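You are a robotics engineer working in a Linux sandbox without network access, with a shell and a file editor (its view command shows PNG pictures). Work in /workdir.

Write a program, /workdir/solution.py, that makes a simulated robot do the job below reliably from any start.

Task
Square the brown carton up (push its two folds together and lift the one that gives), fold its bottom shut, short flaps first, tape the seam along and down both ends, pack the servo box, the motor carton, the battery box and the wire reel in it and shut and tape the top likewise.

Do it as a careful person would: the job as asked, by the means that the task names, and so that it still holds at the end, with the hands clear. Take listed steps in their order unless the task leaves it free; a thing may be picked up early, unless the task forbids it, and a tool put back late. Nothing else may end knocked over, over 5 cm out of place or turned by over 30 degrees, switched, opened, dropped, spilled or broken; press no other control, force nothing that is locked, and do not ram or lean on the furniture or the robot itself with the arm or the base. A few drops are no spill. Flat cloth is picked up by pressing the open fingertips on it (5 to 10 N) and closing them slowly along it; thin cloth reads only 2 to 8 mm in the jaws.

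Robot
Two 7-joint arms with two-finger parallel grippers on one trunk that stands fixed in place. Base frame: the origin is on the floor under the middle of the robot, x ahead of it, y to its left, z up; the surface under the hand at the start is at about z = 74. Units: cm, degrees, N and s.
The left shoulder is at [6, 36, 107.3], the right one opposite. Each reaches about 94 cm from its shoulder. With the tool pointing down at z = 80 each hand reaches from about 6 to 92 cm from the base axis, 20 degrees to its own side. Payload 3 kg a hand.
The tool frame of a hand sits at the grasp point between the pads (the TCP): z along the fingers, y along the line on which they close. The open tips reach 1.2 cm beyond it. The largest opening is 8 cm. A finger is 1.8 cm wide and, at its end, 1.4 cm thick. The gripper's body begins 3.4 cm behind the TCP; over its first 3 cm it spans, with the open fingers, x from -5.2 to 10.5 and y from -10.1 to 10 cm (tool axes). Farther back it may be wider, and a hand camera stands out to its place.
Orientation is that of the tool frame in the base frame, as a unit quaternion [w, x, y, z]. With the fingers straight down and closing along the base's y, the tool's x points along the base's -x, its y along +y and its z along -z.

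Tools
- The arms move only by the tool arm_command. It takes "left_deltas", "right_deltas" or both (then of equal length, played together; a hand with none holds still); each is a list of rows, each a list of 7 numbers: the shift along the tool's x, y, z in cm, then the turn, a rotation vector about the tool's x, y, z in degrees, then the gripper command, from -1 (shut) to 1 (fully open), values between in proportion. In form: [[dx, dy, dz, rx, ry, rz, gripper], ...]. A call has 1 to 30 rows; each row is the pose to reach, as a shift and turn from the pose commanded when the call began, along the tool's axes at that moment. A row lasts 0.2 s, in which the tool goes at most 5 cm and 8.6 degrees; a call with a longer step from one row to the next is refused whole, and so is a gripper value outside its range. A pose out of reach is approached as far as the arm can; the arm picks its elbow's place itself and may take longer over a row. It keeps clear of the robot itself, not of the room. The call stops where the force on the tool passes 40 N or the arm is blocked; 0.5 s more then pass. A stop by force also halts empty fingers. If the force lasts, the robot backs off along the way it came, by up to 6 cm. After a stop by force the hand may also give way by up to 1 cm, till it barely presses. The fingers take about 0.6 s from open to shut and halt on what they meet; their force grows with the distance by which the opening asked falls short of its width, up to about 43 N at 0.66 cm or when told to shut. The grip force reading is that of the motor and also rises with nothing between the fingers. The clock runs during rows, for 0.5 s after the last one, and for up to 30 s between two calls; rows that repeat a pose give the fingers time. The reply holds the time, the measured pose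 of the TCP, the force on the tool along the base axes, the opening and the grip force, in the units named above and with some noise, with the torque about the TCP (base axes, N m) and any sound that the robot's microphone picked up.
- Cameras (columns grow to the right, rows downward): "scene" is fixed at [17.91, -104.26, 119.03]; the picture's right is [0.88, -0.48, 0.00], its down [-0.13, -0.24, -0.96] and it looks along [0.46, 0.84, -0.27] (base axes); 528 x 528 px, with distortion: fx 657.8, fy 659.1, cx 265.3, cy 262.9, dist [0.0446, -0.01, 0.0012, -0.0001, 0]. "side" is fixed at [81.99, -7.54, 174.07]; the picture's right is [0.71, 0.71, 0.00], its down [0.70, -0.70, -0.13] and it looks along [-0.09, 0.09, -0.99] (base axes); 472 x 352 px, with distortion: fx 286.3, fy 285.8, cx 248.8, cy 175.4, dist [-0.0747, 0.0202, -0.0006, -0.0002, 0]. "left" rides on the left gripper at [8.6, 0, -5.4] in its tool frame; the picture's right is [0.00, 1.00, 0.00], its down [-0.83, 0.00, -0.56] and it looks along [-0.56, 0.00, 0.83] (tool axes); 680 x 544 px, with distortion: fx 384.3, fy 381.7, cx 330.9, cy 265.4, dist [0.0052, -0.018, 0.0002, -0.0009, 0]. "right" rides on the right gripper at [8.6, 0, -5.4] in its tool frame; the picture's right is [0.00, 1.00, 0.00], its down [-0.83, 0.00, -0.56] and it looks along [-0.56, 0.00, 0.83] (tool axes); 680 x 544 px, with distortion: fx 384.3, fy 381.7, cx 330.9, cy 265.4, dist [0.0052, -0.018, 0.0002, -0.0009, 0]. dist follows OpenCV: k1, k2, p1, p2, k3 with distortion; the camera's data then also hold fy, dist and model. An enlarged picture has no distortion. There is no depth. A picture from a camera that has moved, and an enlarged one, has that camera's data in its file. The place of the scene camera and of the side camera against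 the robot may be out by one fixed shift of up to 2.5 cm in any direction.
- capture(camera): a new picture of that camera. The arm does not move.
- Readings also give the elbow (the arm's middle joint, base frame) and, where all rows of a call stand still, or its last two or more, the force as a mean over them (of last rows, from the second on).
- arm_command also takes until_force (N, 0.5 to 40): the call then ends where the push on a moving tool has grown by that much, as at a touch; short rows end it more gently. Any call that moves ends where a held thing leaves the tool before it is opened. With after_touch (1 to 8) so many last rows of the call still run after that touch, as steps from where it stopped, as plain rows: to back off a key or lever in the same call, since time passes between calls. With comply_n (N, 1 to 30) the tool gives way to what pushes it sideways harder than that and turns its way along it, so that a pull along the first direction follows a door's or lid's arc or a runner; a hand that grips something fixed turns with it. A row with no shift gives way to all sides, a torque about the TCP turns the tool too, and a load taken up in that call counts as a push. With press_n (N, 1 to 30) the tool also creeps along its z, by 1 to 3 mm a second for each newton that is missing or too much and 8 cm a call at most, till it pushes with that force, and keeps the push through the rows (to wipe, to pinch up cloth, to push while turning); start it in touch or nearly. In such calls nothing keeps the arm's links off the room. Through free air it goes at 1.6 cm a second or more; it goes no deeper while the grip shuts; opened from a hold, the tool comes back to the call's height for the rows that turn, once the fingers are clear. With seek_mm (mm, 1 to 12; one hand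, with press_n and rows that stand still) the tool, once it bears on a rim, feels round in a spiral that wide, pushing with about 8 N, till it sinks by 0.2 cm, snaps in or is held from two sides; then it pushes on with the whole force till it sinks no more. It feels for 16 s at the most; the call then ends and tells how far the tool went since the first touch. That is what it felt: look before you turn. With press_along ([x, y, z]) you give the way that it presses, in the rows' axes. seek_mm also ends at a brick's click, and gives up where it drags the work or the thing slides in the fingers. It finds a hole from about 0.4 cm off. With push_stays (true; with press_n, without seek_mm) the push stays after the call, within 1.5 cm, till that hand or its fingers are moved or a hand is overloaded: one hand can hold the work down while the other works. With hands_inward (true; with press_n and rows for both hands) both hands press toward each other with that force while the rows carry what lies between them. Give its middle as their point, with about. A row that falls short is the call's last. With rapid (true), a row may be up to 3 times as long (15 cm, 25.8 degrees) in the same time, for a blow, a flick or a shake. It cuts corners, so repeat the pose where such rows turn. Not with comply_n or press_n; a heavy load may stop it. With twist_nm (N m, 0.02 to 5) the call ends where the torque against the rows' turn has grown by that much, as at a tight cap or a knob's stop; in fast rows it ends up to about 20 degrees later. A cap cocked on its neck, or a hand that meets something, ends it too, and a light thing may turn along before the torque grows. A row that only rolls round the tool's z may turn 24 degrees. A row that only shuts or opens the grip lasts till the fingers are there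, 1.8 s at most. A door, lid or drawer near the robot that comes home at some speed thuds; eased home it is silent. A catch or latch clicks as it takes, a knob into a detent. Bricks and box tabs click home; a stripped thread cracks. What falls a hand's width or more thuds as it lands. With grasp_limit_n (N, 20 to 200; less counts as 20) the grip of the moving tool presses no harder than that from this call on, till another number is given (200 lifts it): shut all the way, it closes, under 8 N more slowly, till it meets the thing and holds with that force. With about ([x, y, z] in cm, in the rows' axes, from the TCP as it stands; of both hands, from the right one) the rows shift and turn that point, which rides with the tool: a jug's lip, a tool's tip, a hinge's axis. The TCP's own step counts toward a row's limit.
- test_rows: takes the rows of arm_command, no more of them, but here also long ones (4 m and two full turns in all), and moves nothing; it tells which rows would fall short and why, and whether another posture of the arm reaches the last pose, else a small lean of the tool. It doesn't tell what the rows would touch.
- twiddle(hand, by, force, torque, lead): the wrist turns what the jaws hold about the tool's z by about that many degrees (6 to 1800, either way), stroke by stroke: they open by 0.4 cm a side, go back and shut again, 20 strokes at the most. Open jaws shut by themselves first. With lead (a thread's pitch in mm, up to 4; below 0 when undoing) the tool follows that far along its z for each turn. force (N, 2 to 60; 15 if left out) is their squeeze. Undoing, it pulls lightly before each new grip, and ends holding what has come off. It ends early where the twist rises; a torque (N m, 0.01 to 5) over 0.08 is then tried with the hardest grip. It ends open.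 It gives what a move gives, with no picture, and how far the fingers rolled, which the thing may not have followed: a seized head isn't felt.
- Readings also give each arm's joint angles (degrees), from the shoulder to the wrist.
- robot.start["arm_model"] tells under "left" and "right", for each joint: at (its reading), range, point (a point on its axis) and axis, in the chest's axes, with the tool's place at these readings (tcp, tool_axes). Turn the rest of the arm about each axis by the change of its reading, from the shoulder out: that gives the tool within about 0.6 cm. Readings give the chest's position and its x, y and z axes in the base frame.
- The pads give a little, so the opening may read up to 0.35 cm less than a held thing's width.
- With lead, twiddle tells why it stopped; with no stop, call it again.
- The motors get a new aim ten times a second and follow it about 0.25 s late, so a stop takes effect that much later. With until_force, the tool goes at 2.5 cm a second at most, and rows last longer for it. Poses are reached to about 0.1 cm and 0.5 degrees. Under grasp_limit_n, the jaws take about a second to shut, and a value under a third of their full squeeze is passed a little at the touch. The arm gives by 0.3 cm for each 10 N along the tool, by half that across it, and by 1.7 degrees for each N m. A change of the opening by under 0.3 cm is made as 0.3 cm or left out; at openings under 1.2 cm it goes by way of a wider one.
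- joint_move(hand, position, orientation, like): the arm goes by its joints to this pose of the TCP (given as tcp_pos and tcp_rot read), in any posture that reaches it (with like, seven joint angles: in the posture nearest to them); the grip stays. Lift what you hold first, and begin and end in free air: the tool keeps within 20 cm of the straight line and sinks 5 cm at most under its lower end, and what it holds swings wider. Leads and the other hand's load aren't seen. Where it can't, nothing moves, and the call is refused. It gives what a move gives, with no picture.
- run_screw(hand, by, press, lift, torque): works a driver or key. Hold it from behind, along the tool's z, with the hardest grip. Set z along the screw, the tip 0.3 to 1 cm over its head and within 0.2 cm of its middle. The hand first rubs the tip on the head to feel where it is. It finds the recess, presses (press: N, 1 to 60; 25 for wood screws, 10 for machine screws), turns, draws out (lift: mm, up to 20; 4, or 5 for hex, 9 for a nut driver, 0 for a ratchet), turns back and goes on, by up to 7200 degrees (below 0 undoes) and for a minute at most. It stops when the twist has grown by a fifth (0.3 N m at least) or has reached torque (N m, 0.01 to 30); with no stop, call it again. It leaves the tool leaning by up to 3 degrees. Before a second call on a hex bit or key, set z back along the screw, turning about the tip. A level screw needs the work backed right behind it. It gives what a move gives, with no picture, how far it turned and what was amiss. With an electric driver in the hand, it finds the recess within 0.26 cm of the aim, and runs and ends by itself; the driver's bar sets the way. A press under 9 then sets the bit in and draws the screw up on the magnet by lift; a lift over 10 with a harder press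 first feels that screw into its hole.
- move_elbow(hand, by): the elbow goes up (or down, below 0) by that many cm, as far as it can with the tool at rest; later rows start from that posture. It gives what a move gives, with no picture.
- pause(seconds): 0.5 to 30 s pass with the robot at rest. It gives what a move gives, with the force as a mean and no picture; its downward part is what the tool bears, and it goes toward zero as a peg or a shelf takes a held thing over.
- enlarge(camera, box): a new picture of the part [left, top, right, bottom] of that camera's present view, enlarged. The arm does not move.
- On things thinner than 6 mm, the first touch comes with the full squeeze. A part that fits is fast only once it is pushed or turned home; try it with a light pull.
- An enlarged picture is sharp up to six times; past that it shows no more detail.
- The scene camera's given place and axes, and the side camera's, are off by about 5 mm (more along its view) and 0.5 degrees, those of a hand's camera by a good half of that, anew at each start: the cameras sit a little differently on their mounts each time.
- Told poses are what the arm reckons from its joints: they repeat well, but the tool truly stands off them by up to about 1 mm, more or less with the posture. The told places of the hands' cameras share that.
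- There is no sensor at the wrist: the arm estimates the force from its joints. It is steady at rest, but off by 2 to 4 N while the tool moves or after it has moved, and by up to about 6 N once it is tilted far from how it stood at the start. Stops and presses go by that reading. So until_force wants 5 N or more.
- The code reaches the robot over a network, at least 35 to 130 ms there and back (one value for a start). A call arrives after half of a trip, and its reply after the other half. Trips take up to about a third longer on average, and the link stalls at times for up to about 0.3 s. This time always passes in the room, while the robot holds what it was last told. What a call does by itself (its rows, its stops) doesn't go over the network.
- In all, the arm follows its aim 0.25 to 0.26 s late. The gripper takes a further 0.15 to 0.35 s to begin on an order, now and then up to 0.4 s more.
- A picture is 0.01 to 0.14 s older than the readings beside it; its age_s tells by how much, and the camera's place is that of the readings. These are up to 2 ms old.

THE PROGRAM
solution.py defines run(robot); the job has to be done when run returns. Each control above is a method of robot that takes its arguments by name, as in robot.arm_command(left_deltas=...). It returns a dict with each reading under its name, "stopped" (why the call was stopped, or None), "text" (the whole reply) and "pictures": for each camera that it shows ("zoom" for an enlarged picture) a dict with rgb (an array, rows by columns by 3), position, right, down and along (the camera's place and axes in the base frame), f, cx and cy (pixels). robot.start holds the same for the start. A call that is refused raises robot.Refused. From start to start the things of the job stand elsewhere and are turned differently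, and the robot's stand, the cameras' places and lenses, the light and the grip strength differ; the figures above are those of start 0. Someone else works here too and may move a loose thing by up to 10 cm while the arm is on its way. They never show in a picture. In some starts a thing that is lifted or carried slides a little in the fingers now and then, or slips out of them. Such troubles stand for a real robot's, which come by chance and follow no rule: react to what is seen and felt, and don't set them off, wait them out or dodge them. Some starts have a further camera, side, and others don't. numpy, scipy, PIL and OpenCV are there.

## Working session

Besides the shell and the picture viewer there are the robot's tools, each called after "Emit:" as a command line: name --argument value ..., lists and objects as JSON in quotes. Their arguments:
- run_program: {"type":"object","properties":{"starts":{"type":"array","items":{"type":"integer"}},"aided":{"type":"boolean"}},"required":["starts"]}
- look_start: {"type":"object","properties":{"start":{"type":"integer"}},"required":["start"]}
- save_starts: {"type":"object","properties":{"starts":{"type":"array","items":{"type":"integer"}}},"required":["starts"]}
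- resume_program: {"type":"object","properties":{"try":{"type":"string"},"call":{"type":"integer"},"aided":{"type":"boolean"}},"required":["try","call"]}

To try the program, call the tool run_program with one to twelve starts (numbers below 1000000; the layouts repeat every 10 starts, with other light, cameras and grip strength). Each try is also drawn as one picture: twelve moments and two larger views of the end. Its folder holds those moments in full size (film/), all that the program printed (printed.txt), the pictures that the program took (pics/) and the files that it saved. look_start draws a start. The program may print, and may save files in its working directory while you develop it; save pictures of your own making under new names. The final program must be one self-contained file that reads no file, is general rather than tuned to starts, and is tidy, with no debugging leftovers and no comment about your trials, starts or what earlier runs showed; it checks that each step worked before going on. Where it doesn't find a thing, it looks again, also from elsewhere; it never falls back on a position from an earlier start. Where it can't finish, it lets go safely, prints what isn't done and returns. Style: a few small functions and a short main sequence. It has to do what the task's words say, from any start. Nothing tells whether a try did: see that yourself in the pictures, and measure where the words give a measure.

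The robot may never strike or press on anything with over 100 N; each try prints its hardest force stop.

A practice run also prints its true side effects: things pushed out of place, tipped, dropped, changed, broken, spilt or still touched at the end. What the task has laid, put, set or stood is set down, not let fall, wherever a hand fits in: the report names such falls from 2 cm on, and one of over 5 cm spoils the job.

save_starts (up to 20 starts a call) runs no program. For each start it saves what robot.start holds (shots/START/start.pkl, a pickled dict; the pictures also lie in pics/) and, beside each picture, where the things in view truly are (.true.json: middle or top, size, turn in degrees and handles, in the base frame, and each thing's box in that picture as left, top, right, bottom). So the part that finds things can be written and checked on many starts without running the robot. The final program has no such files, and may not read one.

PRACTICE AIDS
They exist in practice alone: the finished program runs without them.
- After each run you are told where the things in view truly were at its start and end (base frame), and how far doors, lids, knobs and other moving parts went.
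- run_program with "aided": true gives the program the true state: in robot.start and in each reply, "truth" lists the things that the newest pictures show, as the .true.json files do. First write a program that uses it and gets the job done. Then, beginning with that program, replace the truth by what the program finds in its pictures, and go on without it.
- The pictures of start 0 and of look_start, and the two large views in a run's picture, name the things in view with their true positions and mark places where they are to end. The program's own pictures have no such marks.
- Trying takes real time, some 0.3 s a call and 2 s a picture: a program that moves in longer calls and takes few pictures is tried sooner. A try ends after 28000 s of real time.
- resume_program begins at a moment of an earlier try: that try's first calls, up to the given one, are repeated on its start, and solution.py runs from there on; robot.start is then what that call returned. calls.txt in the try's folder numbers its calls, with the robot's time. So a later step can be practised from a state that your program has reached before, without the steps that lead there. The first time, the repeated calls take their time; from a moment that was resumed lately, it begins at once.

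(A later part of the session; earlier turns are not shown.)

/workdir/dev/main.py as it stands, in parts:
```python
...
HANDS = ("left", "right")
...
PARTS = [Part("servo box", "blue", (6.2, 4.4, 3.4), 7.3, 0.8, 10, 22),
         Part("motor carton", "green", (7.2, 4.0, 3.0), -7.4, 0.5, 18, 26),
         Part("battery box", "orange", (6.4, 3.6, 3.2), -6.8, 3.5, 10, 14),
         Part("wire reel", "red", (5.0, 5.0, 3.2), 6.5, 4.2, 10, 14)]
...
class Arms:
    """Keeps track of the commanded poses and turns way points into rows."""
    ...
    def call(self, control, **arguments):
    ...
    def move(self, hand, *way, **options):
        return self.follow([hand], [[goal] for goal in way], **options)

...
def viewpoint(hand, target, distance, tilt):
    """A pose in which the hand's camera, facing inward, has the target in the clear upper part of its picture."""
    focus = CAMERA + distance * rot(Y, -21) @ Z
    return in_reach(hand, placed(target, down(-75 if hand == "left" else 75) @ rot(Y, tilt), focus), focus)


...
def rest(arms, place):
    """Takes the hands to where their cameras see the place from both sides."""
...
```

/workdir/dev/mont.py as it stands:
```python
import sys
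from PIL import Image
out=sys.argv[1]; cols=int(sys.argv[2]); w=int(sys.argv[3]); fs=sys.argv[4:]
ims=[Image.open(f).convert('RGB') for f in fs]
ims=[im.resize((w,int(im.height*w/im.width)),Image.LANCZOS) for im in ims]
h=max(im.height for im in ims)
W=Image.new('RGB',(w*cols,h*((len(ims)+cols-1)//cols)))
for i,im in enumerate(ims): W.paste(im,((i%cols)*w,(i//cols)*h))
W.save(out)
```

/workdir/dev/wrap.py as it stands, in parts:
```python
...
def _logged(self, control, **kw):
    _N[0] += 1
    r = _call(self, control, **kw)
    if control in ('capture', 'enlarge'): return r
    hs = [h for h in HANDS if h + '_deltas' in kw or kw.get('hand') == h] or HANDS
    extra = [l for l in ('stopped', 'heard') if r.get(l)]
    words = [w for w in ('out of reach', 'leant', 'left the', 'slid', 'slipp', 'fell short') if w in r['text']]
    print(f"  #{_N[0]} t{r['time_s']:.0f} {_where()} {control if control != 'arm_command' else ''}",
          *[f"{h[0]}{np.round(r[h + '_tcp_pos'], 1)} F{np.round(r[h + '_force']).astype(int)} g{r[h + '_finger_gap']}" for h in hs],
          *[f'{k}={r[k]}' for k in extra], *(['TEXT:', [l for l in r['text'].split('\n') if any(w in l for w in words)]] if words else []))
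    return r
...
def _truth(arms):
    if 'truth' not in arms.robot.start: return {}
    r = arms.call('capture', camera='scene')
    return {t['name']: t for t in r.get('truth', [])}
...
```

Emit:
run_program --starts '[7]' --aided true

```text
start 7: the program crashed; ended at 22 s after 22 calls; force stops 0; side effects: none; picture: runs/037_start7/film.png
truly, at the start (base frame, cm): brown carton middle [71.0, 0.5, 74.2], turned -90.0 degrees; servo box middle [66.9, 36.7, 76.1], turned 76.0 degrees; brown carton inside top [66.5, 0.5, 81.8], turned -90.0 degrees; motor carton middle [69.9, 45.0, 75.9], turned 158.0 degrees; battery box middle [77.1, 33.4, 76.0], turned 67.0 degrees; wire reel middle [80.1, 41.9, 76.0], turned 72.0 degrees; brown carton back bottom flap middle [62.1, -14.5, 75.1], turned to 0.0 degrees (shut 90.0, open 0.0); brown carton front bottom flap middle [62.1, 0.5, 74.2], turned to 0.0 degrees (shut 90.0, open 0.0); brown carton left bottom flap middle [62.5, 4.0, 74.8], turned to 0.0 degrees (shut 90.0, open 0.0); brown carton right bottom flap middle [62.5, -18.0, 74.4], turned to -0.0 degrees (shut 90.0, open 0.0); brown carton back wall middle [71.0, -14.5, 75.1], turned to 178.0 degrees (shut 90.0, open 0.0); brown carton left wall middle [71.0, 4.0, 74.8], turned to 2.0 degrees (shut 90.0, open 0.0); brown carton right wall middle [71.0, -18.1, 74.4], turned to 2.0 degrees (shut 90.0, open 0.0); spares tray middle [73.5, 39.2, 74.6], turned 72.0 degrees; brown carton back top flap middle [79.9, -14.5, 75.1], turned to 0.0 degrees (shut 90.0, open 0.0); brown carton front top flap middle [79.9, 0.5, 74.2], turned to 0.0 degrees (shut 90.0, open 0.0)
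truly, at the end (base frame, cm): brown carton middle [71.0, 0.5, 74.2], turned -90.0 degrees; servo box middle [66.9, 36.7, 76.1], turned 76.0 degrees; brown carton inside top [66.5, 0.5, 81.8], turned -90.0 degrees; motor carton middle [69.9, 45.0, 75.9], turned 158.0 degrees; battery box middle [77.1, 33.4, 76.0], turned 67.0 degrees; wire reel middle [80.1, 41.9, 76.0], turned 72.0 degrees; red tape gun middle [72.0, -39.0, 76.9], turned 0.0 degrees; brown carton right top flap middle [79.5, -18.0, 74.4], turned to -0.0 degrees (shut 90.0, open 0.0); brown carton right wall middle [71.0, -18.1, 74.4], turned to 2.0 degrees (shut 90.0, open 0.0); brown carton back top flap middle [79.9, -14.5, 75.1], turned to 0.0 degrees (shut 90.0, open 0.0); brown carton back wall middle [71.0, -14.5, 75.1], turned to 178.0 degrees (shut 90.0, open 0.0); brown carton right bottom flap middle [62.5, -18.0, 74.4], turned to -0.0 degrees (shut 90.0, open 0.0); brown carton back bottom flap middle [62.1, -14.5, 75.1], turned to 0.0 degrees (shut 90.0, open 0.0); teal t-shirt middle [93.2, -55.7, 78.4], its own corners (two of the hem, then the upper outer ends) [[92.4, -46.3, 74.4], [95.2, -56.8, 74.2], [80.3, -47.7, 75.2], [99.2, -48.8, 74.1]], the middle of its top edge [90.0, -66.8, 74.4], 12% lying open; spares tray middle [73.5, 39.2, 74.6], turned 72.0 degrees; brown carton front top flap middle [79.9, 0.5, 74.2], turned to 0.0 degrees (shut 90.0, open 0.0)
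truly, parts that move: brown carton back bottom flap turns from 90 (shut) to 0 (open) degrees: 0 at the start, 0 to 0 on the way, 0 at the end; brown carton front bottom flap turns from 90 (shut) to 0 (open) degrees: 0 at the start, 0 to 0 on the way, 0 at the end; brown carton left bottom flap turns from 90 (shut) to 0 (open) degrees: 0 at the start, 0 to 0 on the way, 0 at the end; brown carton right bottom flap turns from 90 (shut) to 0 (open) degrees: -0 at the start, -0 to -0 on the way, -0 at the end; brown carton back wall turns from 90 (shut) to 0 (open) degrees: 178 at the start, 178 to 178 on the way, 178 at the end; brown carton left wall turns from 90 (shut) to 0 (open) degrees: 2 at the start, 2 to 2 on the way, 2 at the end; brown carton right wall turns from 90 (shut) to 0 (open) degrees: 2 at the start, 2 to 2 on the way, 2 at the end; brown carton back top flap turns from 90 (shut) to 0 (open) degrees: 0 at the start, 0 to 0 on the way, 0 at the end
  #1 t3 find_thing:355  r[ 73.  -34.6 114.1] F[0 0 1] g8.0
  fit1 gun [  77.7   -35.18 -133.44] overlap 0.318 (0.1s)
  #3 t4 find_thing:355  r[ 78.8 -30.8 101.1] F[ 0 -1  0] g8.0
  fit2 gun [  71.62  -62.67 -103.45] overlap 0.005 (0.1s)
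  #5 t7 find_thing:355  r[ 72.9 -58.4 101.2] F[ 0 -1  2] g8.0
  #7 t8 find_thing:355  r[ 67.  -51.6 114. ] F[ 0 -1  0] g8.0
  fit3 gun [ 72.3  -39.     1.29] overlap 0.788 (0.1s)
  #9 t10 find_thing:355  r[ 73.5 -34.6 101.2] F[ 1 -1  2] g8.0
  fit4 gun [  77.02  -34.47 -118.8 ] overlap 0.488 (0.1s)
  #11 t11 find_thing:355  r[ 78.2 -30.1 101.2] F[ 0 -2  0] g8.0
  fit5 gun [ 71.4  -61.08 -85.56] overlap 0.005 (0.1s)
  #13 t13 find_thing:355  r[ 72.6 -56.8 101.2] F[1 1 1] g8.0
  #15 t16 find_thing:355  r[ 72.9 -18.7 114.2] F[ 0 -1  2] g8.0
  fit6 gun [ 81.15 -51.66 -86.35] overlap 0.502 (0.1s)
  #17 t19 find_thing:355  r[ 81.9 -47.3 101.2] F[ 1 -1  0] g8.0
  fit7 gun [ 72.22 -39.21  -0.6 ] overlap 0.779 (0.1s)
  #19 t20 find_thing:355  r[ 73.3 -34.9 101.1] F[ 1 -2  2] g8.0
  fit8 gun [  77.32  -34.58 -123.35] overlap 0.510 (0.1s)
  #21 t22 find_thing:355  r[ 78.6 -30.2 101.2] F[ 2 -1  1] g8.0
  fit9 gun [ 71.52 -61.06 -85.56] overlap 0.005 (0.1s)
Traceback (most recent call last):
  File "solution.py", line 799, in run
    try: _run(rec)
         ~~~~^^^^^
  File "solution.py", line 689, in run
    place = choose_place(arms)
  File "solution.py", line 385, in choose_place
    clear_of_gun = find_gun(arms)[1, 3] + 30
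                   ~~~~~~~~^^^^^^
  File "solution.py", line 371, in find_gun
    return find_thing(arms, "right", "tape gun", "gun", solids, spots, 32)
  File "solution.py", line 768, in find_thing
    f = _ft(arms, hand, name, *a, **k); T = _truth(arms); t = T.get(name) or T.get('red ' + name)
  File "solution.py", line 365, in find_thing
    raise Stuck(f"the {name} is not found")
<run_path>.Stuck: the tape gun is not found
```

```bash
cd /workdir && python3 dev/mont.py tmp/m.png 2 680 runs/037_start7/fit00{1,3,4,7}.jpg
```

```text
(no output)
```

View /workdir/tmp/m.png

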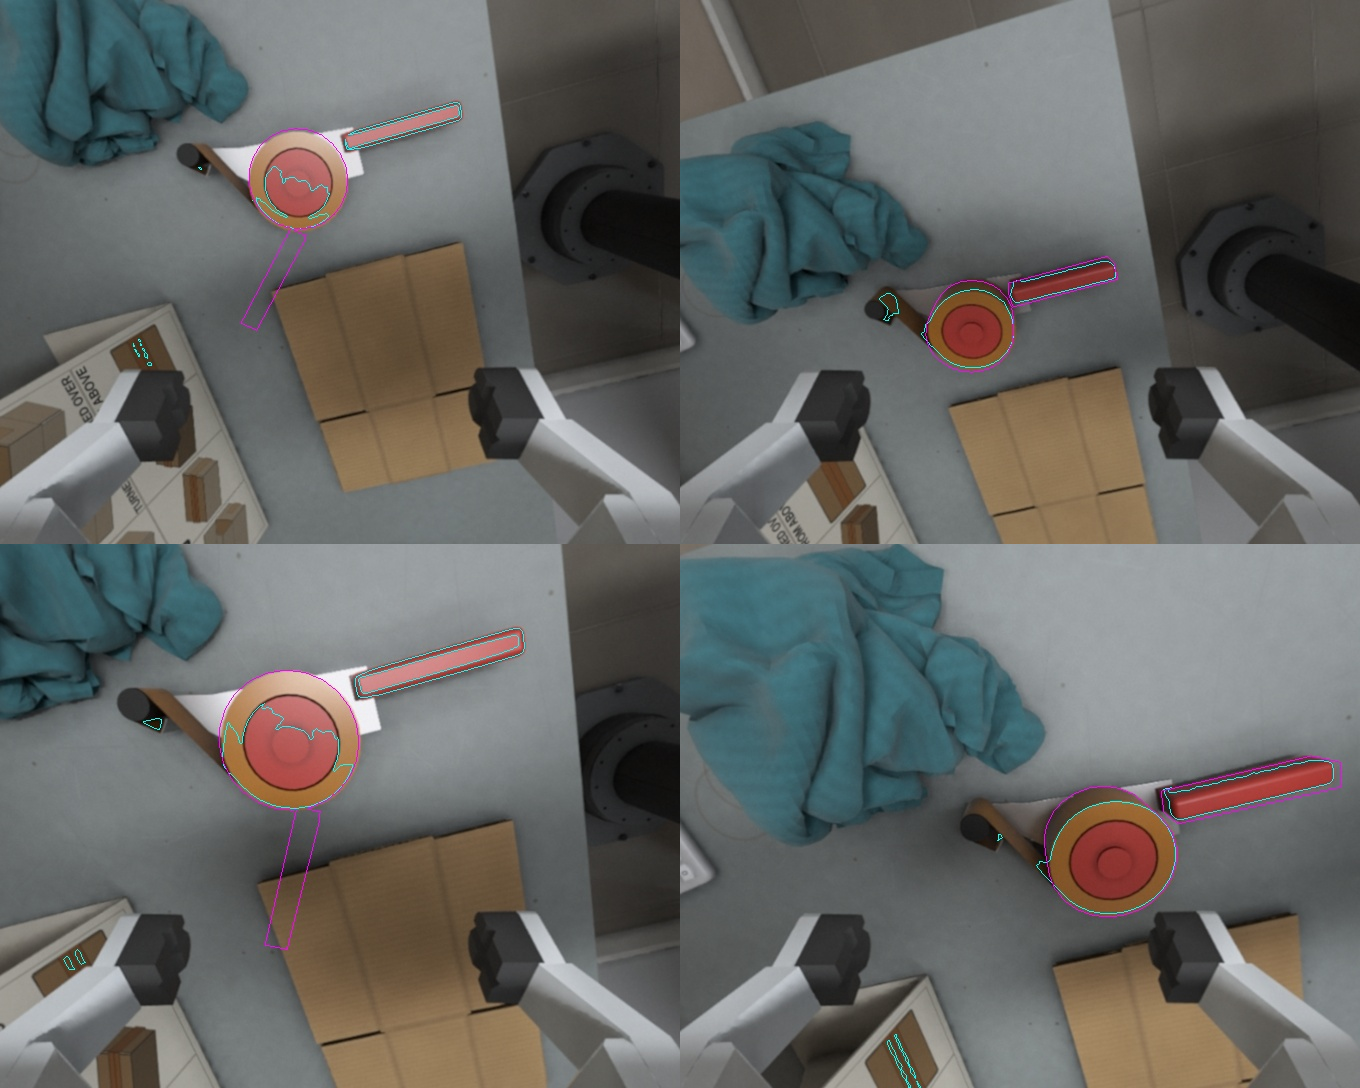

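```bash
cd /workdir && cat > dev/collect.py <<'E'
def run(robot):
    arms = Arms(robot); out = []
    def shot(hand, name, goal, **kw):
        arms.move(hand, goal, gap=8)
        out.append(dict(name=name, pic=arms.call('capture', camera=hand)['pictures'][hand], **kw))
    T = {t['name']: t for t in robot.start['truth']}
    shot('right', 'gun', viewpoint('right', np.array([72, -38, 76.9]), 45, 17), d=45, tilt=17)
    shot('left', 'parts', viewpoint('left', np.array([74, 32, 76]), 45, 17), d=45, tilt=17)
    T.update(_truth(arms))
    if 'red tape gun' in T:
        for tilt in (17, 5): shot('right', 'gun', viewpoint('right', np.array(T['red tape gun']['centre']), 32, tilt), d=32, tilt=tilt)
    for p in PARTS:
        for tilt in (17, 5): shot('left', p.name, viewpoint('left', np.array(T[p.name]['centre']), 22, tilt), d=22, tilt=tilt)
    rest(arms, np.array([64.5, -6, 74]))
    for h in HANDS: out.append(dict(name='flat', pic=arms.call('capture', camera=h)['pictures'][h]))
    T.update(_truth(arms))
    pickle.dump((T, out), open('views.pkl', 'wb'))
E
cat dev/main.py dev/wrap.py dev/collect.py | sed 's/^    print(f"  #{_N/    0 and print(f"  #{_N/' > solution.py; python3 -m py_compile solution.py
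```

```text
(no output)
```

Emit:
run_program --starts '[20,21,22,23,24,25,26,27,28,29]' --aided true

```text
start 20: the program ran to its end; ended at 29 s after 31 calls; force stops 0; side effects: none; picture: runs/038_start20/film.png
truly, at the start (base frame, cm): brown carton middle [75.6, -4.7, 74.2], turned -91.0 degrees; servo box middle [78.6, 14.7, 76.1], turned -175.0 degrees; brown carton inside top [71.1, -4.7, 81.8], turned -91.0 degrees; motor carton middle [69.8, 14.8, 75.9], turned -93.0 degrees; battery box middle [78.4, 25.4, 76.0], turned 176.0 degrees; wire reel middle [69.4, 25.4, 76.0], turned -179.0 degrees; brown carton back bottom flap middle [66.4, -19.6, 75.1], turned to 0.0 degrees (shut 90.0, open 0.0); brown carton right bottom flap middle [66.8, -23.1, 74.4], turned to -0.0 degrees (shut 90.0, open 0.0); brown carton back wall middle [75.3, -19.7, 75.1], turned to 178.0 degrees (shut 90.0, open 0.0); brown carton right wall middle [75.3, -23.2, 74.4], turned to 2.0 degrees (shut 90.0, open 0.0); brown carton front bottom flap middle [66.7, -4.6, 74.2], turned to 0.0 degrees (shut 90.0, open 0.0); brown carton left bottom flap middle [67.1, -1.1, 74.8], turned to 0.0 degrees (shut 90.0, open 0.0); brown carton back top flap middle [84.2, -19.9, 75.1], turned to 0.0 degrees (shut 90.0, open 0.0); brown carton left wall middle [75.6, -1.2, 74.8], turned to 2.0 degrees (shut 90.0, open 0.0); red tape gun middle [76.7, -40.8, 76.9], turned -14.0 degrees; spares tray middle [74.1, 20.1, 74.6], turned -179.0 degrees
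truly, at the end (base frame, cm): brown carton middle [75.6, -4.7, 74.2], turned -91.0 degrees; servo box middle [78.6, 14.7, 76.1], turned -175.0 degrees; brown carton inside top [71.1, -4.7, 81.8], turned -91.0 degrees; motor carton middle [69.8, 14.8, 75.9], turned -93.0 degrees; battery box middle [78.4, 25.4, 76.0], turned 176.0 degrees; wire reel middle [69.4, 25.4, 76.0], turned -179.0 degrees
truly, parts that move: brown carton back bottom flap turns from 90 (shut) to 0 (open) degrees: 0 at the start, 0 to 0 on the way, 0 at the end; brown carton right bottom flap turns from 90 (shut) to 0 (open) degrees: -0 at the start, -0 to -0 on the way, -0 at the end; brown carton back wall turns from 90 (shut) to 0 (open) degrees: 178 at the start, 178 to 178 on the way, 178 at the end; brown carton right wall turns from 90 (shut) to 0 (open) degrees: 2 at the start, 2 to 2 on the way, 2 at the end; brown carton front bottom flap turns from 90 (shut) to 0 (open) degrees: 0 at the start, 0 to 0 on the way, 0 at the end; brown carton left bottom flap turns from 90 (shut) to 0 (open) degrees: 0 at the start, 0 to 0 on the way, 0 at the end; brown carton back top flap turns from 90 (shut) to 0 (open) degrees: 0 at the start, 0 to 0 on the way, 0 at the end; brown carton left wall turns from 90 (shut) to 0 (open) degrees: 2 at the start, 2 to 2 on the way, 2 at the end

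start 21: the program ran to its end; ended at 27 s after 31 calls; force stops 0; side effects: none; picture: runs/038_start21/film.png
truly, at the start (base frame, cm): brown carton middle [71.0, 4.3, 74.2], turned -91.0 degrees; servo box middle [78.6, 33.8, 76.1], turned -99.0 degrees; brown carton inside top [66.6, 4.3, 81.8], turned -91.0 degrees; motor carton middle [76.3, 25.3, 75.9], turned -17.0 degrees; battery box middle [68.2, 36.3, 76.0], turned -108.0 degrees; wire reel middle [65.9, 27.6, 76.0], turned -103.0 degrees; brown carton back bottom flap middle [61.9, -10.6, 75.1], turned to 0.0 degrees (shut 90.0, open 0.0); brown carton right bottom flap middle [62.2, -14.1, 74.4], turned to -0.0 degrees (shut 90.0, open 0.0); brown carton front bottom flap middle [62.1, 4.4, 74.2], turned to 0.0 degrees (shut 90.0, open 0.0); brown carton left bottom flap middle [62.6, 7.9, 74.8], turned to 0.0 degrees (shut 90.0, open 0.0); brown carton back wall middle [70.8, -10.7, 75.1], turned to 178.0 degrees (shut 90.0, open 0.0); spares tray middle [72.2, 30.8, 74.6], turned -103.0 degrees; brown carton right wall middle [70.7, -14.3, 74.4], turned to 2.0 degrees (shut 90.0, open 0.0); brown carton left wall middle [71.1, 7.8, 74.8], turned to 2.0 degrees (shut 90.0, open 0.0); brown carton back top flap middle [79.6, -10.9, 75.1], turned to 0.0 degrees (shut 90.0, open 0.0); brown carton right top flap middle [79.2, -14.4, 74.4], turned to -0.0 degrees (shut 90.0, open 0.0)
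truly, at the end (base frame, cm): brown carton middle [71.0, 4.3, 74.2], turned -91.0 degrees; servo box middle [78.6, 33.8, 76.1], turned -99.0 degrees; brown carton inside top [66.6, 4.3, 81.8], turned -91.0 degrees; motor carton middle [76.3, 25.3, 75.9], turned -17.0 degrees; battery box middle [68.2, 36.3, 76.0], turned -108.0 degrees; wire reel middle [65.9, 27.6, 76.0], turned -103.0 degrees
truly, parts that move: brown carton back bottom flap turns from 90 (shut) to 0 (open) degrees: 0 at the start, 0 to 0 on the way, 0 at the end; brown carton right bottom flap turns from 90 (shut) to 0 (open) degrees: -0 at the start, -0 to -0 on the way, -0 at the end; brown carton front bottom flap turns from 90 (shut) to 0 (open) degrees: 0 at the start, 0 to 0 on the way, 0 at the end; brown carton left bottom flap turns from 90 (shut) to 0 (open) degrees: 0 at the start, 0 to 0 on the way, 0 at the end; brown carton back wall turns from 90 (shut) to 0 (open) degrees: 178 at the start, 178 to 178 on the way, 178 at the end; brown carton right wall turns from 90 (shut) to 0 (open) degrees: 2 at the start, 2 to 2 on the way, 2 at the end; brown carton left wall turns from 90 (shut) to 0 (open) degrees: 2 at the start, 2 to 2 on the way, 2 at the end; brown carton back top flap turns from 90 (shut) to 0 (open) degrees: 0 at the start, 0 to 0 on the way, 0 at the end

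start 22: the program ran to its end; ended at 26 s after 31 calls; force stops 0; side effects: none; picture: runs/038_start22/film.png
truly, at the start (base frame, cm): brown carton middle [74.2, 1.3, 74.2], turned -103.0 degrees; servo box middle [72.0, 25.1, 76.1], turned 99.0 degrees; brown carton inside top [69.9, 2.3, 81.8], turned -103.0 degrees; motor carton middle [71.5, 33.9, 75.9], turned -179.0 degrees; battery box middle [82.6, 26.0, 76.0], turned 90.0 degrees; wire reel middle [82.1, 35.0, 76.0], turned 95.0 degrees; brown carton back bottom flap middle [62.2, -11.3, 75.1], turned to 0.0 degrees (shut 90.0, open 0.0); brown carton back wall middle [70.9, -13.3, 75.1], turned to 178.0 degrees (shut 90.0, open 0.0); brown carton back top flap middle [79.6, -15.2, 75.1], turned to 0.0 degrees (shut 90.0, open 0.0); brown carton front bottom flap middle [65.6, 3.3, 74.2], turned to 0.0 degrees (shut 90.0, open 0.0); red tape gun middle [74.7, -38.0, 76.9], turned 7.0 degrees; brown carton left bottom flap middle [66.7, 6.7, 74.8], turned to 0.0 degrees (shut 90.0, open 0.0); brown carton left wall middle [75.0, 4.8, 74.8], turned to 2.0 degrees (shut 90.0, open 0.0); brown carton front top flap middle [82.9, -0.6, 74.2], turned to 0.0 degrees (shut 90.0, open 0.0); brown carton left top flap middle [83.3, 2.9, 74.8], turned to 0.0 degrees (shut 90.0, open 0.0); spares tray middle [77.1, 29.9, 74.6], turned 95.0 degrees
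truly, at the end (base frame, cm): brown carton middle [74.2, 1.3, 74.2], turned -103.0 degrees; servo box middle [72.0, 25.1, 76.1], turned 99.0 degrees; brown carton inside top [69.9, 2.3, 81.8], turned -103.0 degrees; motor carton middle [71.5, 33.9, 75.9], turned -179.0 degrees; battery box middle [82.6, 26.0, 76.0], turned 90.0 degrees; wire reel middle [82.1, 35.0, 76.0], turned 95.0 degrees
truly, parts that move: brown carton back bottom flap turns from 90 (shut) to 0 (open) degrees: 0 at the start, 0 to 0 on the way, 0 at the end; brown carton back wall turns from 90 (shut) to 0 (open) degrees: 178 at the start, 178 to 178 on the way, 178 at the end; brown carton back top flap turns from 90 (shut) to 0 (open) degrees: 0 at the start, 0 to 0 on the way, 0 at the end; brown carton front bottom flap turns from 90 (shut) to 0 (open) degrees: 0 at the start, 0 to 0 on the way, 0 at the end; brown carton left bottom flap turns from 90 (shut) to 0 (open) degrees: 0 at the start, 0 to 0 on the way, 0 at the end; brown carton left wall turns from 90 (shut) to 0 (open) degrees: 2 at the start, 2 to 2 on the way, 2 at the end; brown carton front top flap turns from 90 (shut) to 0 (open) degrees: 0 at the start, 0 to 0 on the way, 0 at the end; brown carton left top flap turns from 90 (shut) to 0 (open) degrees: 0 at the start, 0 to 0 on the way, 0 at the end

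start 23: the program ran to its end; ended at 28 s after 31 calls; force stops 0; side effects: none; picture: runs/038_start23/film.png
truly, at the start (base frame, cm): brown carton middle [67.0, 2.4, 74.2], turned -81.0 degrees; servo box middle [74.5, 27.1, 76.1], turned -174.0 degrees; brown carton inside top [62.6, 1.7, 81.8], turned -81.0 degrees; motor carton middle [65.7, 27.0, 75.9], turned -92.0 degrees; battery box middle [74.1, 37.8, 76.0], turned 177.0 degrees; wire reel middle [65.1, 37.6, 76.0], turned -178.0 degrees; brown carton back bottom flap middle [60.7, -13.8, 75.1], turned to 0.0 degrees (shut 90.0, open 0.0); brown carton right bottom flap middle [61.6, -17.2, 74.4], turned to -0.0 degrees (shut 90.0, open 0.0); brown carton front bottom flap middle [58.2, 1.0, 74.2], turned to 0.0 degrees (shut 90.0, open 0.0); brown carton back wall middle [69.4, -12.4, 75.1], turned to 178.0 degrees (shut 90.0, open 0.0); brown carton left bottom flap middle [58.0, 4.5, 74.8], turned to 0.0 degrees (shut 90.0, open 0.0); brown carton right wall middle [70.0, -15.9, 74.4], turned to 2.0 degrees (shut 90.0, open 0.0); brown carton left wall middle [66.4, 5.9, 74.8], turned to 2.0 degrees (shut 90.0, open 0.0); brown carton back top flap middle [78.2, -10.9, 75.1], turned to 0.0 degrees (shut 90.0, open 0.0); red tape gun middle [73.1, -32.0, 76.9], turned 2.0 degrees; brown carton front top flap middle [75.7, 3.9, 74.2], turned to 0.0 degrees (shut 90.0, open 0.0)
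truly, at the end (base frame, cm): brown carton middle [67.0, 2.4, 74.2], turned -81.0 degrees; servo box middle [74.5, 27.1, 76.1], turned -174.0 degrees; brown carton inside top [62.6, 1.7, 81.8], turned -81.0 degrees; motor carton middle [65.7, 27.0, 75.9], turned -92.0 degrees; battery box middle [74.1, 37.8, 76.0], turned 177.0 degrees; wire reel middle [65.1, 37.6, 76.0], turned -178.0 degrees
truly, parts that move: brown carton back bottom flap turns from 90 (shut) to 0 (open) degrees: 0 at the start, 0 to 0 on the way, 0 at the end; brown carton right bottom flap turns from 90 (shut) to 0 (open) degrees: -0 at the start, -0 to -0 on the way, -0 at the end; brown carton front bottom flap turns from 90 (shut) to 0 (open) degrees: 0 at the start, 0 to 0 on the way, 0 at the end; brown carton back wall turns from 90 (shut) to 0 (open) degrees: 178 at the start, 178 to 178 on the way, 178 at the end; brown carton left bottom flap turns from 90 (shut) to 0 (open) degrees: 0 at the start, 0 to 0 on the way, 0 at the end; brown carton right wall turns from 90 (shut) to 0 (open) degrees: 2 at the start, 2 to 2 on the way, 2 at the end; brown carton left wall turns from 90 (shut) to 0 (open) degrees: 2 at the start, 2 to 2 on the way, 2 at the end; brown carton back top flap turns from 90 (shut) to 0 (open) degrees: 0 at the start, 0 to 0 on the way, 0 at the end

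start 24: the program ran to its end; ended at 25 s after 31 calls; force stops 0; side effects: none; picture: runs/038_start24/film.png
truly, at the start (base frame, cm): brown carton middle [68.0, 4.9, 74.2], turned -69.0 degrees; servo box middle [78.4, 28.1, 76.1], turned 176.0 degrees; brown carton inside top [63.8, 3.3, 81.8], turned -69.0 degrees; motor carton middle [69.7, 29.5, 75.9], turned -102.0 degrees; battery box middle [79.9, 38.7, 76.0], turned 167.0 degrees; wire reel middle [71.0, 40.1, 76.0], turned 172.0 degrees; brown carton front bottom flap middle [59.7, 1.8, 74.2], turned to 0.0 degrees (shut 90.0, open 0.0); brown carton left bottom flap middle [58.8, 5.2, 74.8], turned to 0.0 degrees (shut 90.0, open 0.0); brown carton back bottom flap middle [65.0, -12.3, 75.1], turned to 0.0 degrees (shut 90.0, open 0.0); brown carton right bottom flap middle [66.6, -15.4, 74.4], turned to -0.0 degrees (shut 90.0, open 0.0); brown carton left wall middle [66.7, 8.2, 74.8], turned to 2.0 degrees (shut 90.0, open 0.0); brown carton back wall middle [73.3, -9.1, 75.1], turned to 178.0 degrees (shut 90.0, open 0.0); spares tray middle [74.8, 34.1, 74.6], turned 172.0 degrees; brown carton left top flap middle [74.7, 11.2, 74.8], turned to 0.0 degrees (shut 90.0, open 0.0); brown carton front top flap middle [76.3, 8.1, 74.2], turned to 0.0 degrees (shut 90.0, open 0.0); brown carton back top flap middle [81.6, -5.9, 75.1], turned to 0.0 degrees (shut 90.0, open 0.0)
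truly, at the end (base frame, cm): servo box middle [78.4, 28.1, 76.1], turned 176.0 degrees; brown carton inside top [63.8, 3.3, 81.8], turned -69.0 degrees; motor carton middle [69.7, 29.5, 75.9], turned -102.0 degrees; battery box middle [79.9, 38.7, 76.0], turned 167.0 degrees; wire reel middle [71.0, 40.1, 76.0], turned 172.0 degrees
truly, parts that move: brown carton front bottom flap turns from 90 (shut) to 0 (open) degrees: 0 at the start, 0 to 0 on the way, 0 at the end; brown carton left bottom flap turns from 90 (shut) to 0 (open) degrees: 0 at the start, 0 to 0 on the way, 0 at the end; brown carton back bottom flap turns from 90 (shut) to 0 (open) degrees: 0 at the start, 0 to 0 on the way, 0 at the end; brown carton right bottom flap turns from 90 (shut) to 0 (open) degrees: -0 at the start, -0 to -0 on the way, -0 at the end; brown carton left wall turns from 90 (shut) to 0 (open) degrees: 2 at the start, 2 to 2 on the way, 2 at the end; brown carton back wall turns from 90 (shut) to 0 (open) degrees: 178 at the start, 178 to 178 on the way, 178 at the end; brown carton left top flap turns from 90 (shut) to 0 (open) degrees: 0 at the start, 0 to 0 on the way, 0 at the end; brown carton front top flap turns from 90 (shut) to 0 (open) degrees: 0 at the start, 0 to 0 on the way, 0 at the end

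start 25: the program ran to its end; ended at 27 s after 31 calls; force stops 0; side effects: none; picture: runs/038_start25/film.png
truly, at the start (base frame, cm): servo box middle [68.8, 35.2, 76.1], turned 128.0 degrees; brown carton inside top [70.2, 3.2, 81.8], turned -104.0 degrees; motor carton middle [64.1, 42.7, 75.9], turned -150.0 degrees; battery box middle [77.7, 41.1, 76.0], turned 119.0 degrees; wire reel middle [72.8, 48.7, 76.0], turned 124.0 degrees; brown carton back bottom flap middle [62.4, -10.3, 75.1], turned to 0.0 degrees (shut 90.0, open 0.0); brown carton back wall middle [71.0, -12.4, 75.1], turned to 178.0 degrees (shut 90.0, open 0.0); brown carton front bottom flap middle [65.9, 4.2, 74.2], turned to 0.0 degrees (shut 90.0, open 0.0); brown carton left bottom flap middle [67.1, 7.6, 74.8], turned to 0.0 degrees (shut 90.0, open 0.0); spares tray middle [70.9, 41.9, 74.6], turned 124.0 degrees; brown carton back top flap middle [79.6, -14.5, 75.1], turned to 0.0 degrees (shut 90.0, open 0.0); brown carton left wall middle [75.3, 5.6, 74.8], turned to 2.0 degrees (shut 90.0, open 0.0); red tape gun middle [72.1, -34.0, 76.9], turned 0.0 degrees; brown carton front top flap middle [83.1, 0.1, 74.2], turned to 0.0 degrees (shut 90.0, open 0.0); brown carton left top flap middle [83.6, 3.6, 74.8], turned to 0.0 degrees (shut 90.0, open 0.0)
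truly, at the end (base frame, cm): brown carton middle [74.5, 2.2, 74.2], turned -104.0 degrees; servo box middle [68.8, 35.2, 76.1], turned 128.0 degrees; brown carton inside top [70.2, 3.2, 81.8], turned -104.0 degrees; motor carton middle [64.1, 42.7, 75.9], turned -150.0 degrees; battery box middle [77.7, 41.1, 76.0], turned 119.0 degrees; wire reel middle [72.8, 48.7, 76.0], turned 124.0 degrees
truly, parts that move: brown carton back bottom flap turns from 90 (shut) to 0 (open) degrees: 0 at the start, 0 to 0 on the way, 0 at the end; brown carton back wall turns from 90 (shut) to 0 (open) degrees: 178 at the start, 178 to 178 on the way, 178 at the end; brown carton front bottom flap turns from 90 (shut) to 0 (open) degrees: 0 at the start, 0 to 0 on the way, 0 at the end; brown carton left bottom flap turns from 90 (shut) to 0 (open) degrees: 0 at the start, 0 to 0 on the way, 0 at the end; brown carton back top flap turns from 90 (shut) to 0 (open) degrees: 0 at the start, 0 to 0 on the way, 0 at the end; brown carton left wall turns from 90 (shut) to 0 (open) degrees: 2 at the start, 2 to 2 on the way, 2 at the end; brown carton front top flap turns from 90 (shut) to 0 (open) degrees: 0 at the start, 0 to 0 on the way, 0 at the end; brown carton left top flap turns from 90 (shut) to 0 (open) degrees: 0 at the start, 0 to 0 on the way, 0 at the end

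start 26: the program ran to its end; ended at 29 s after 31 calls; force stops 0; side effects: none; picture: runs/038_start26/film.png
truly, at the start (base frame, cm): brown carton middle [73.4, 0.3, 74.2], turned -110.0 degrees; servo box middle [75.9, 36.7, 76.1], turned -9.0 degrees; brown carton inside top [69.2, 1.9, 81.8], turned -110.0 degrees; motor carton middle [84.4, 34.5, 75.9], turned 73.0 degrees; battery box middle [73.6, 26.3, 76.0], turned -18.0 degrees; wire reel middle [82.3, 24.1, 76.0], turned -13.0 degrees; brown carton back bottom flap middle [59.8, -10.7, 75.1], turned to 0.0 degrees (shut 90.0, open 0.0); brown carton right bottom flap middle [59.0, -14.1, 74.4], turned to -0.0 degrees (shut 90.0, open 0.0); brown carton left bottom flap middle [66.6, 6.6, 74.8], turned to 0.0 degrees (shut 90.0, open 0.0); spares tray middle [79.0, 30.4, 74.6], turned -13.0 degrees; brown carton front bottom flap middle [65.0, 3.4, 74.2], turned to 0.0 degrees (shut 90.0, open 0.0); brown carton back wall middle [68.2, -13.7, 75.1], turned to 178.0 degrees (shut 90.0, open 0.0)
truly, at the end (base frame, cm): brown carton middle [73.4, 0.3, 74.2], turned -110.0 degrees; servo box middle [75.9, 36.7, 76.1], turned -9.0 degrees; brown carton inside top [69.2, 1.9, 81.8], turned -110.0 degrees; motor carton middle [84.4, 34.5, 75.9], turned 73.0 degrees; battery box middle [73.6, 26.3, 76.0], turned -18.0 degrees; wire reel middle [82.3, 24.1, 76.0], turned -13.0 degrees
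truly, parts that move: brown carton back bottom flap turns from 90 (shut) to 0 (open) degrees: 0 at the start, 0 to 0 on the way, 0 at the end; brown carton right bottom flap turns from 90 (shut) to 0 (open) degrees: -0 at the start, -0 to -0 on the way, -0 at the end; brown carton left bottom flap turns from 90 (shut) to 0 (open) degrees: 0 at the start, 0 to 0 on the way, 0 at the end; brown carton front bottom flap turns from 90 (shut) to 0 (open) degrees: 0 at the start, 0 to 0 on the way, 0 at the end; brown carton back wall turns from 90 (shut) to 0 (open) degrees: 178 at the start, 178 to 178 on the way, 178 at the end; brown carton back top flap turns from 90 (shut) to 0 (open) degrees: 0 at the start, 0 to 0 on the way, 0 at the end; brown carton right top flap turns from 90 (shut) to 0 (open) degrees: -0 at the start, -0 to -0 on the way, -0 at the end; brown carton right wall turns from 90 (shut) to 0 (open) degrees: 2 at the start, 2 to 2 on the way, 2 at the end

start 27: the program ran to its end; ended at 27 s after 31 calls; force stops 0; side effects: none; picture: runs/038_start27/film.png
truly, at the start (base frame, cm): brown carton middle [71.0, 0.5, 74.2], turned -90.0 degrees; servo box middle [66.9, 36.7, 76.1], turned 76.0 degrees; brown carton inside top [66.5, 0.5, 81.8], turned -90.0 degrees; motor carton middle [69.9, 45.0, 75.9], turned 158.0 degrees; battery box middle [77.1, 33.4, 76.0], turned 67.0 degrees; wire reel middle [80.1, 41.9, 76.0], turned 72.0 degrees; brown carton back bottom flap middle [62.1, -14.5, 75.1], turned to 0.0 degrees (shut 90.0, open 0.0); brown carton front bottom flap middle [62.1, 0.5, 74.2], turned to 0.0 degrees (shut 90.0, open 0.0); brown carton right bottom flap middle [62.5, -18.0, 74.4], turned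 to -0.0 degrees (shut 90.0, open 0.0); brown carton left bottom flap middle [62.5, 4.0, 74.8], turned to 0.0 degrees (shut 90.0, open 0.0); brown carton back wall middle [71.0, -14.5, 75.1], turned to 178.0 degrees (shut 90.0, open 0.0); spares tray middle [73.5, 39.2, 74.6], turned 72.0 degrees; brown carton right wall middle [71.0, -18.1, 74.4], turned to 2.0 degrees (shut 90.0, open 0.0); brown carton left wall middle [71.0, 4.0, 74.8], turned to 2.0 degrees (shut 90.0, open 0.0)
truly, at the end (base frame, cm): brown carton middle [71.0, 0.5, 74.2], turned -90.0 degrees; servo box middle [66.9, 36.7, 76.1], turned 76.0 degrees; brown carton inside top [66.5, 0.5, 81.8], turned -90.0 degrees; motor carton middle [69.9, 45.0, 75.9], turned 158.0 degrees; battery box middle [77.1, 33.4, 76.0], turned 67.0 degrees; wire reel middle [80.1, 41.9, 76.0], turned 72.0 degrees
truly, parts that move: brown carton back bottom flap turns from 90 (shut) to 0 (open) degrees: 0 at the start, 0 to 0 on the way, 0 at the end; brown carton front bottom flap turns from 90 (shut) to 0 (open) degrees: 0 at the start, 0 to 0 on the way, 0 at the end; brown carton right bottom flap turns from 90 (shut) to 0 (open) degrees: -0 at the start, -0 to -0 on the way, -0 at the end; brown carton left bottom flap turns from 90 (shut) to 0 (open) degrees: 0 at the start, 0 to 0 on the way, 0 at the end; brown carton back wall turns from 90 (shut) to 0 (open) degrees: 178 at the start, 178 to 178 on the way, 178 at the end; brown carton right wall turns from 90 (shut) to 0 (open) degrees: 2 at the start, 2 to 2 on the way, 2 at the end; brown carton left wall turns from 90 (shut) to 0 (open) degrees: 2 at the start, 2 to 2 on the way, 2 at the end; brown carton right top flap turns from 90 (shut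) to 0 (open) degrees: -0 at the start, -0 to -0 on the way, -0 at the end

start 28: the program ran to its end; ended at 30 s after 31 calls; force stops 0; side effects: none; picture: runs/038_start28/film.png
truly, at the start (base frame, cm): brown carton middle [73.4, -0.5, 74.2], turned -100.0 degrees; servo box middle [83.5, 20.0, 76.1], turned -179.0 degrees; brown carton inside top [69.0, 0.3, 81.8], turned -100.0 degrees; motor carton middle [74.7, 20.8, 75.9], turned -97.0 degrees; battery box middle [84.1, 30.7, 76.0], turned 172.0 degrees; wire reel middle [75.1, 31.4, 76.0], turned 177.0 degrees; brown carton back wall middle [70.8, -15.3, 75.1], turned to 178.0 degrees (shut 90.0, open 0.0); brown carton back bottom flap middle [62.1, -13.7, 75.1], turned to 0.0 degrees (shut 90.0, open 0.0); brown carton right wall middle [70.2, -18.8, 74.4], turned to 2.0 degrees (shut 90.0, open 0.0); brown carton right bottom flap middle [61.8, -17.3, 74.4], turned to -0.0 degrees (shut 90.0, open 0.0); brown carton back top flap middle [79.6, -16.8, 75.1], turned to 0.0 degrees (shut 90.0, open 0.0); brown carton right top flap middle [78.6, -20.2, 74.4], turned to -0.0 degrees (shut 90.0, open 0.0); brown carton front bottom flap middle [64.7, 1.0, 74.2], turned to 0.0 degrees (shut 90.0, open 0.0); brown carton left wall middle [74.0, 2.9, 74.8], turned to 2.0 degrees (shut 90.0, open 0.0); brown carton left bottom flap middle [65.7, 4.4, 74.8], turned to 0.0 degrees (shut 90.0, open 0.0); brown carton front top flap middle [82.2, -2.1, 74.2], turned to 0.0 degrees (shut 90.0, open 0.0)
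truly, at the end (base frame, cm): brown carton middle [73.4, -0.5, 74.2], turned -100.0 degrees; servo box middle [83.5, 20.0, 76.1], turned -179.0 degrees; brown carton inside top [69.0, 0.3, 81.8], turned -100.0 degrees; motor carton middle [74.7, 20.8, 75.9], turned -97.0 degrees; battery box middle [84.1, 30.7, 76.0], turned 172.0 degrees; wire reel middle [75.1, 31.4, 76.0], turned 177.0 degrees
truly, parts that move: brown carton back wall turns from 90 (shut) to 0 (open) degrees: 178 at the start, 178 to 178 on the way, 178 at the end; brown carton back bottom flap turns from 90 (shut) to 0 (open) degrees: 0 at the start, 0 to 0 on the way, 0 at the end; brown carton right wall turns from 90 (shut) to 0 (open) degrees: 2 at the start, 2 to 2 on the way, 2 at the end; brown carton right bottom flap turns from 90 (shut) to 0 (open) degrees: -0 at the start, -0 to -0 on the way, -0 at the end; brown carton back top flap turns from 90 (shut) to 0 (open) degrees: 0 at the start, 0 to 0 on the way, 0 at the end; brown carton right top flap turns from 90 (shut) to 0 (open) degrees: -0 at the start, -0 to -0 on the way, -0 at the end; brown carton front bottom flap turns from 90 (shut) to 0 (open) degrees: 0 at the start, 0 to 0 on the way, 0 at the end; brown carton left wall turns from 90 (shut) to 0 (open) degrees: 2 at the start, 2 to 2 on the way, 2 at the end

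start 29: the program ran to its end; ended at 28 s after 31 calls; force stops 0; side effects: none; picture: runs/038_start29/film.png
truly, at the start (base frame, cm): brown carton middle [68.7, -10.2, 74.2], turned -73.0 degrees; servo box middle [79.0, 24.1, 76.1], turned -174.0 degrees; brown carton inside top [64.5, -11.5, 81.8], turned -73.0 degrees; motor carton middle [70.2, 24.0, 75.9], turned -92.0 degrees; battery box middle [78.5, 34.7, 76.0], turned 177.0 degrees; wire reel middle [69.5, 34.6, 76.0], turned -178.0 degrees; brown carton back bottom flap middle [64.7, -27.2, 75.1], turned to 0.0 degrees (shut 90.0, open 0.0); brown carton back wall middle [73.1, -24.5, 75.1], turned to 178.0 degrees (shut 90.0, open 0.0); brown carton right bottom flap middle [66.1, -30.4, 74.4], turned to -0.0 degrees (shut 90.0, open 0.0); brown carton front bottom flap middle [60.2, -12.8, 74.2], turned to 0.0 degrees (shut 90.0, open 0.0); brown carton left bottom flap middle [59.6, -9.4, 74.8], turned to 0.0 degrees (shut 90.0, open 0.0); brown carton left wall middle [67.7, -6.9, 74.8], turned to 2.0 degrees (shut 90.0, open 0.0); brown carton back top flap middle [81.6, -21.9, 75.1], turned to 0.0 degrees (shut 90.0, open 0.0); brown carton right top flap middle [82.3, -25.4, 74.4], turned to -0.0 degrees (shut 90.0, open 0.0); brown carton front top flap middle [77.2, -7.6, 74.2], turned to 0.0 degrees (shut 90.0, open 0.0); brown carton left top flap middle [75.8, -4.4, 74.8], turned to 0.0 degrees (shut 90.0, open 0.0)
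truly, at the end (base frame, cm): brown carton middle [68.7, -10.2, 74.2], turned -73.0 degrees; servo box middle [79.0, 24.1, 76.1], turned -174.0 degrees; brown carton inside top [64.5, -11.5, 81.8], turned -73.0 degrees; motor carton middle [70.2, 24.0, 75.9], turned -92.0 degrees; battery box middle [78.5, 34.7, 76.0], turned 177.0 degrees; wire reel middle [69.5, 34.6, 76.0], turned -178.0 degrees
truly, parts that move: brown carton back bottom flap turns from 90 (shut) to 0 (open) degrees: 0 at the start, 0 to 0 on the way, 0 at the end; brown carton back wall turns from 90 (shut) to 0 (open) degrees: 178 at the start, 178 to 178 on the way, 178 at the end; brown carton right bottom flap turns from 90 (shut) to 0 (open) degrees: -0 at the start, -0 to -0 on the way, -0 at the end; brown carton front bottom flap turns from 90 (shut) to 0 (open) degrees: 0 at the start, 0 to 0 on the way, 0 at the end; brown carton left bottom flap turns from 90 (shut) to 0 (open) degrees: 0 at the start, 0 to 0 on the way, 0 at the end; brown carton left wall turns from 90 (shut) to 0 (open) degrees: 2 at the start, 2 to 2 on the way, 2 at the end; brown carton back top flap turns from 90 (shut) to 0 (open) degrees: 0 at the start, 0 to 0 on the way, 0 at the end; brown carton right top flap turns from 90 (shut) to 0 (open) degrees: -0 at the start, -0 to -0 on the way, -0 at the end
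```

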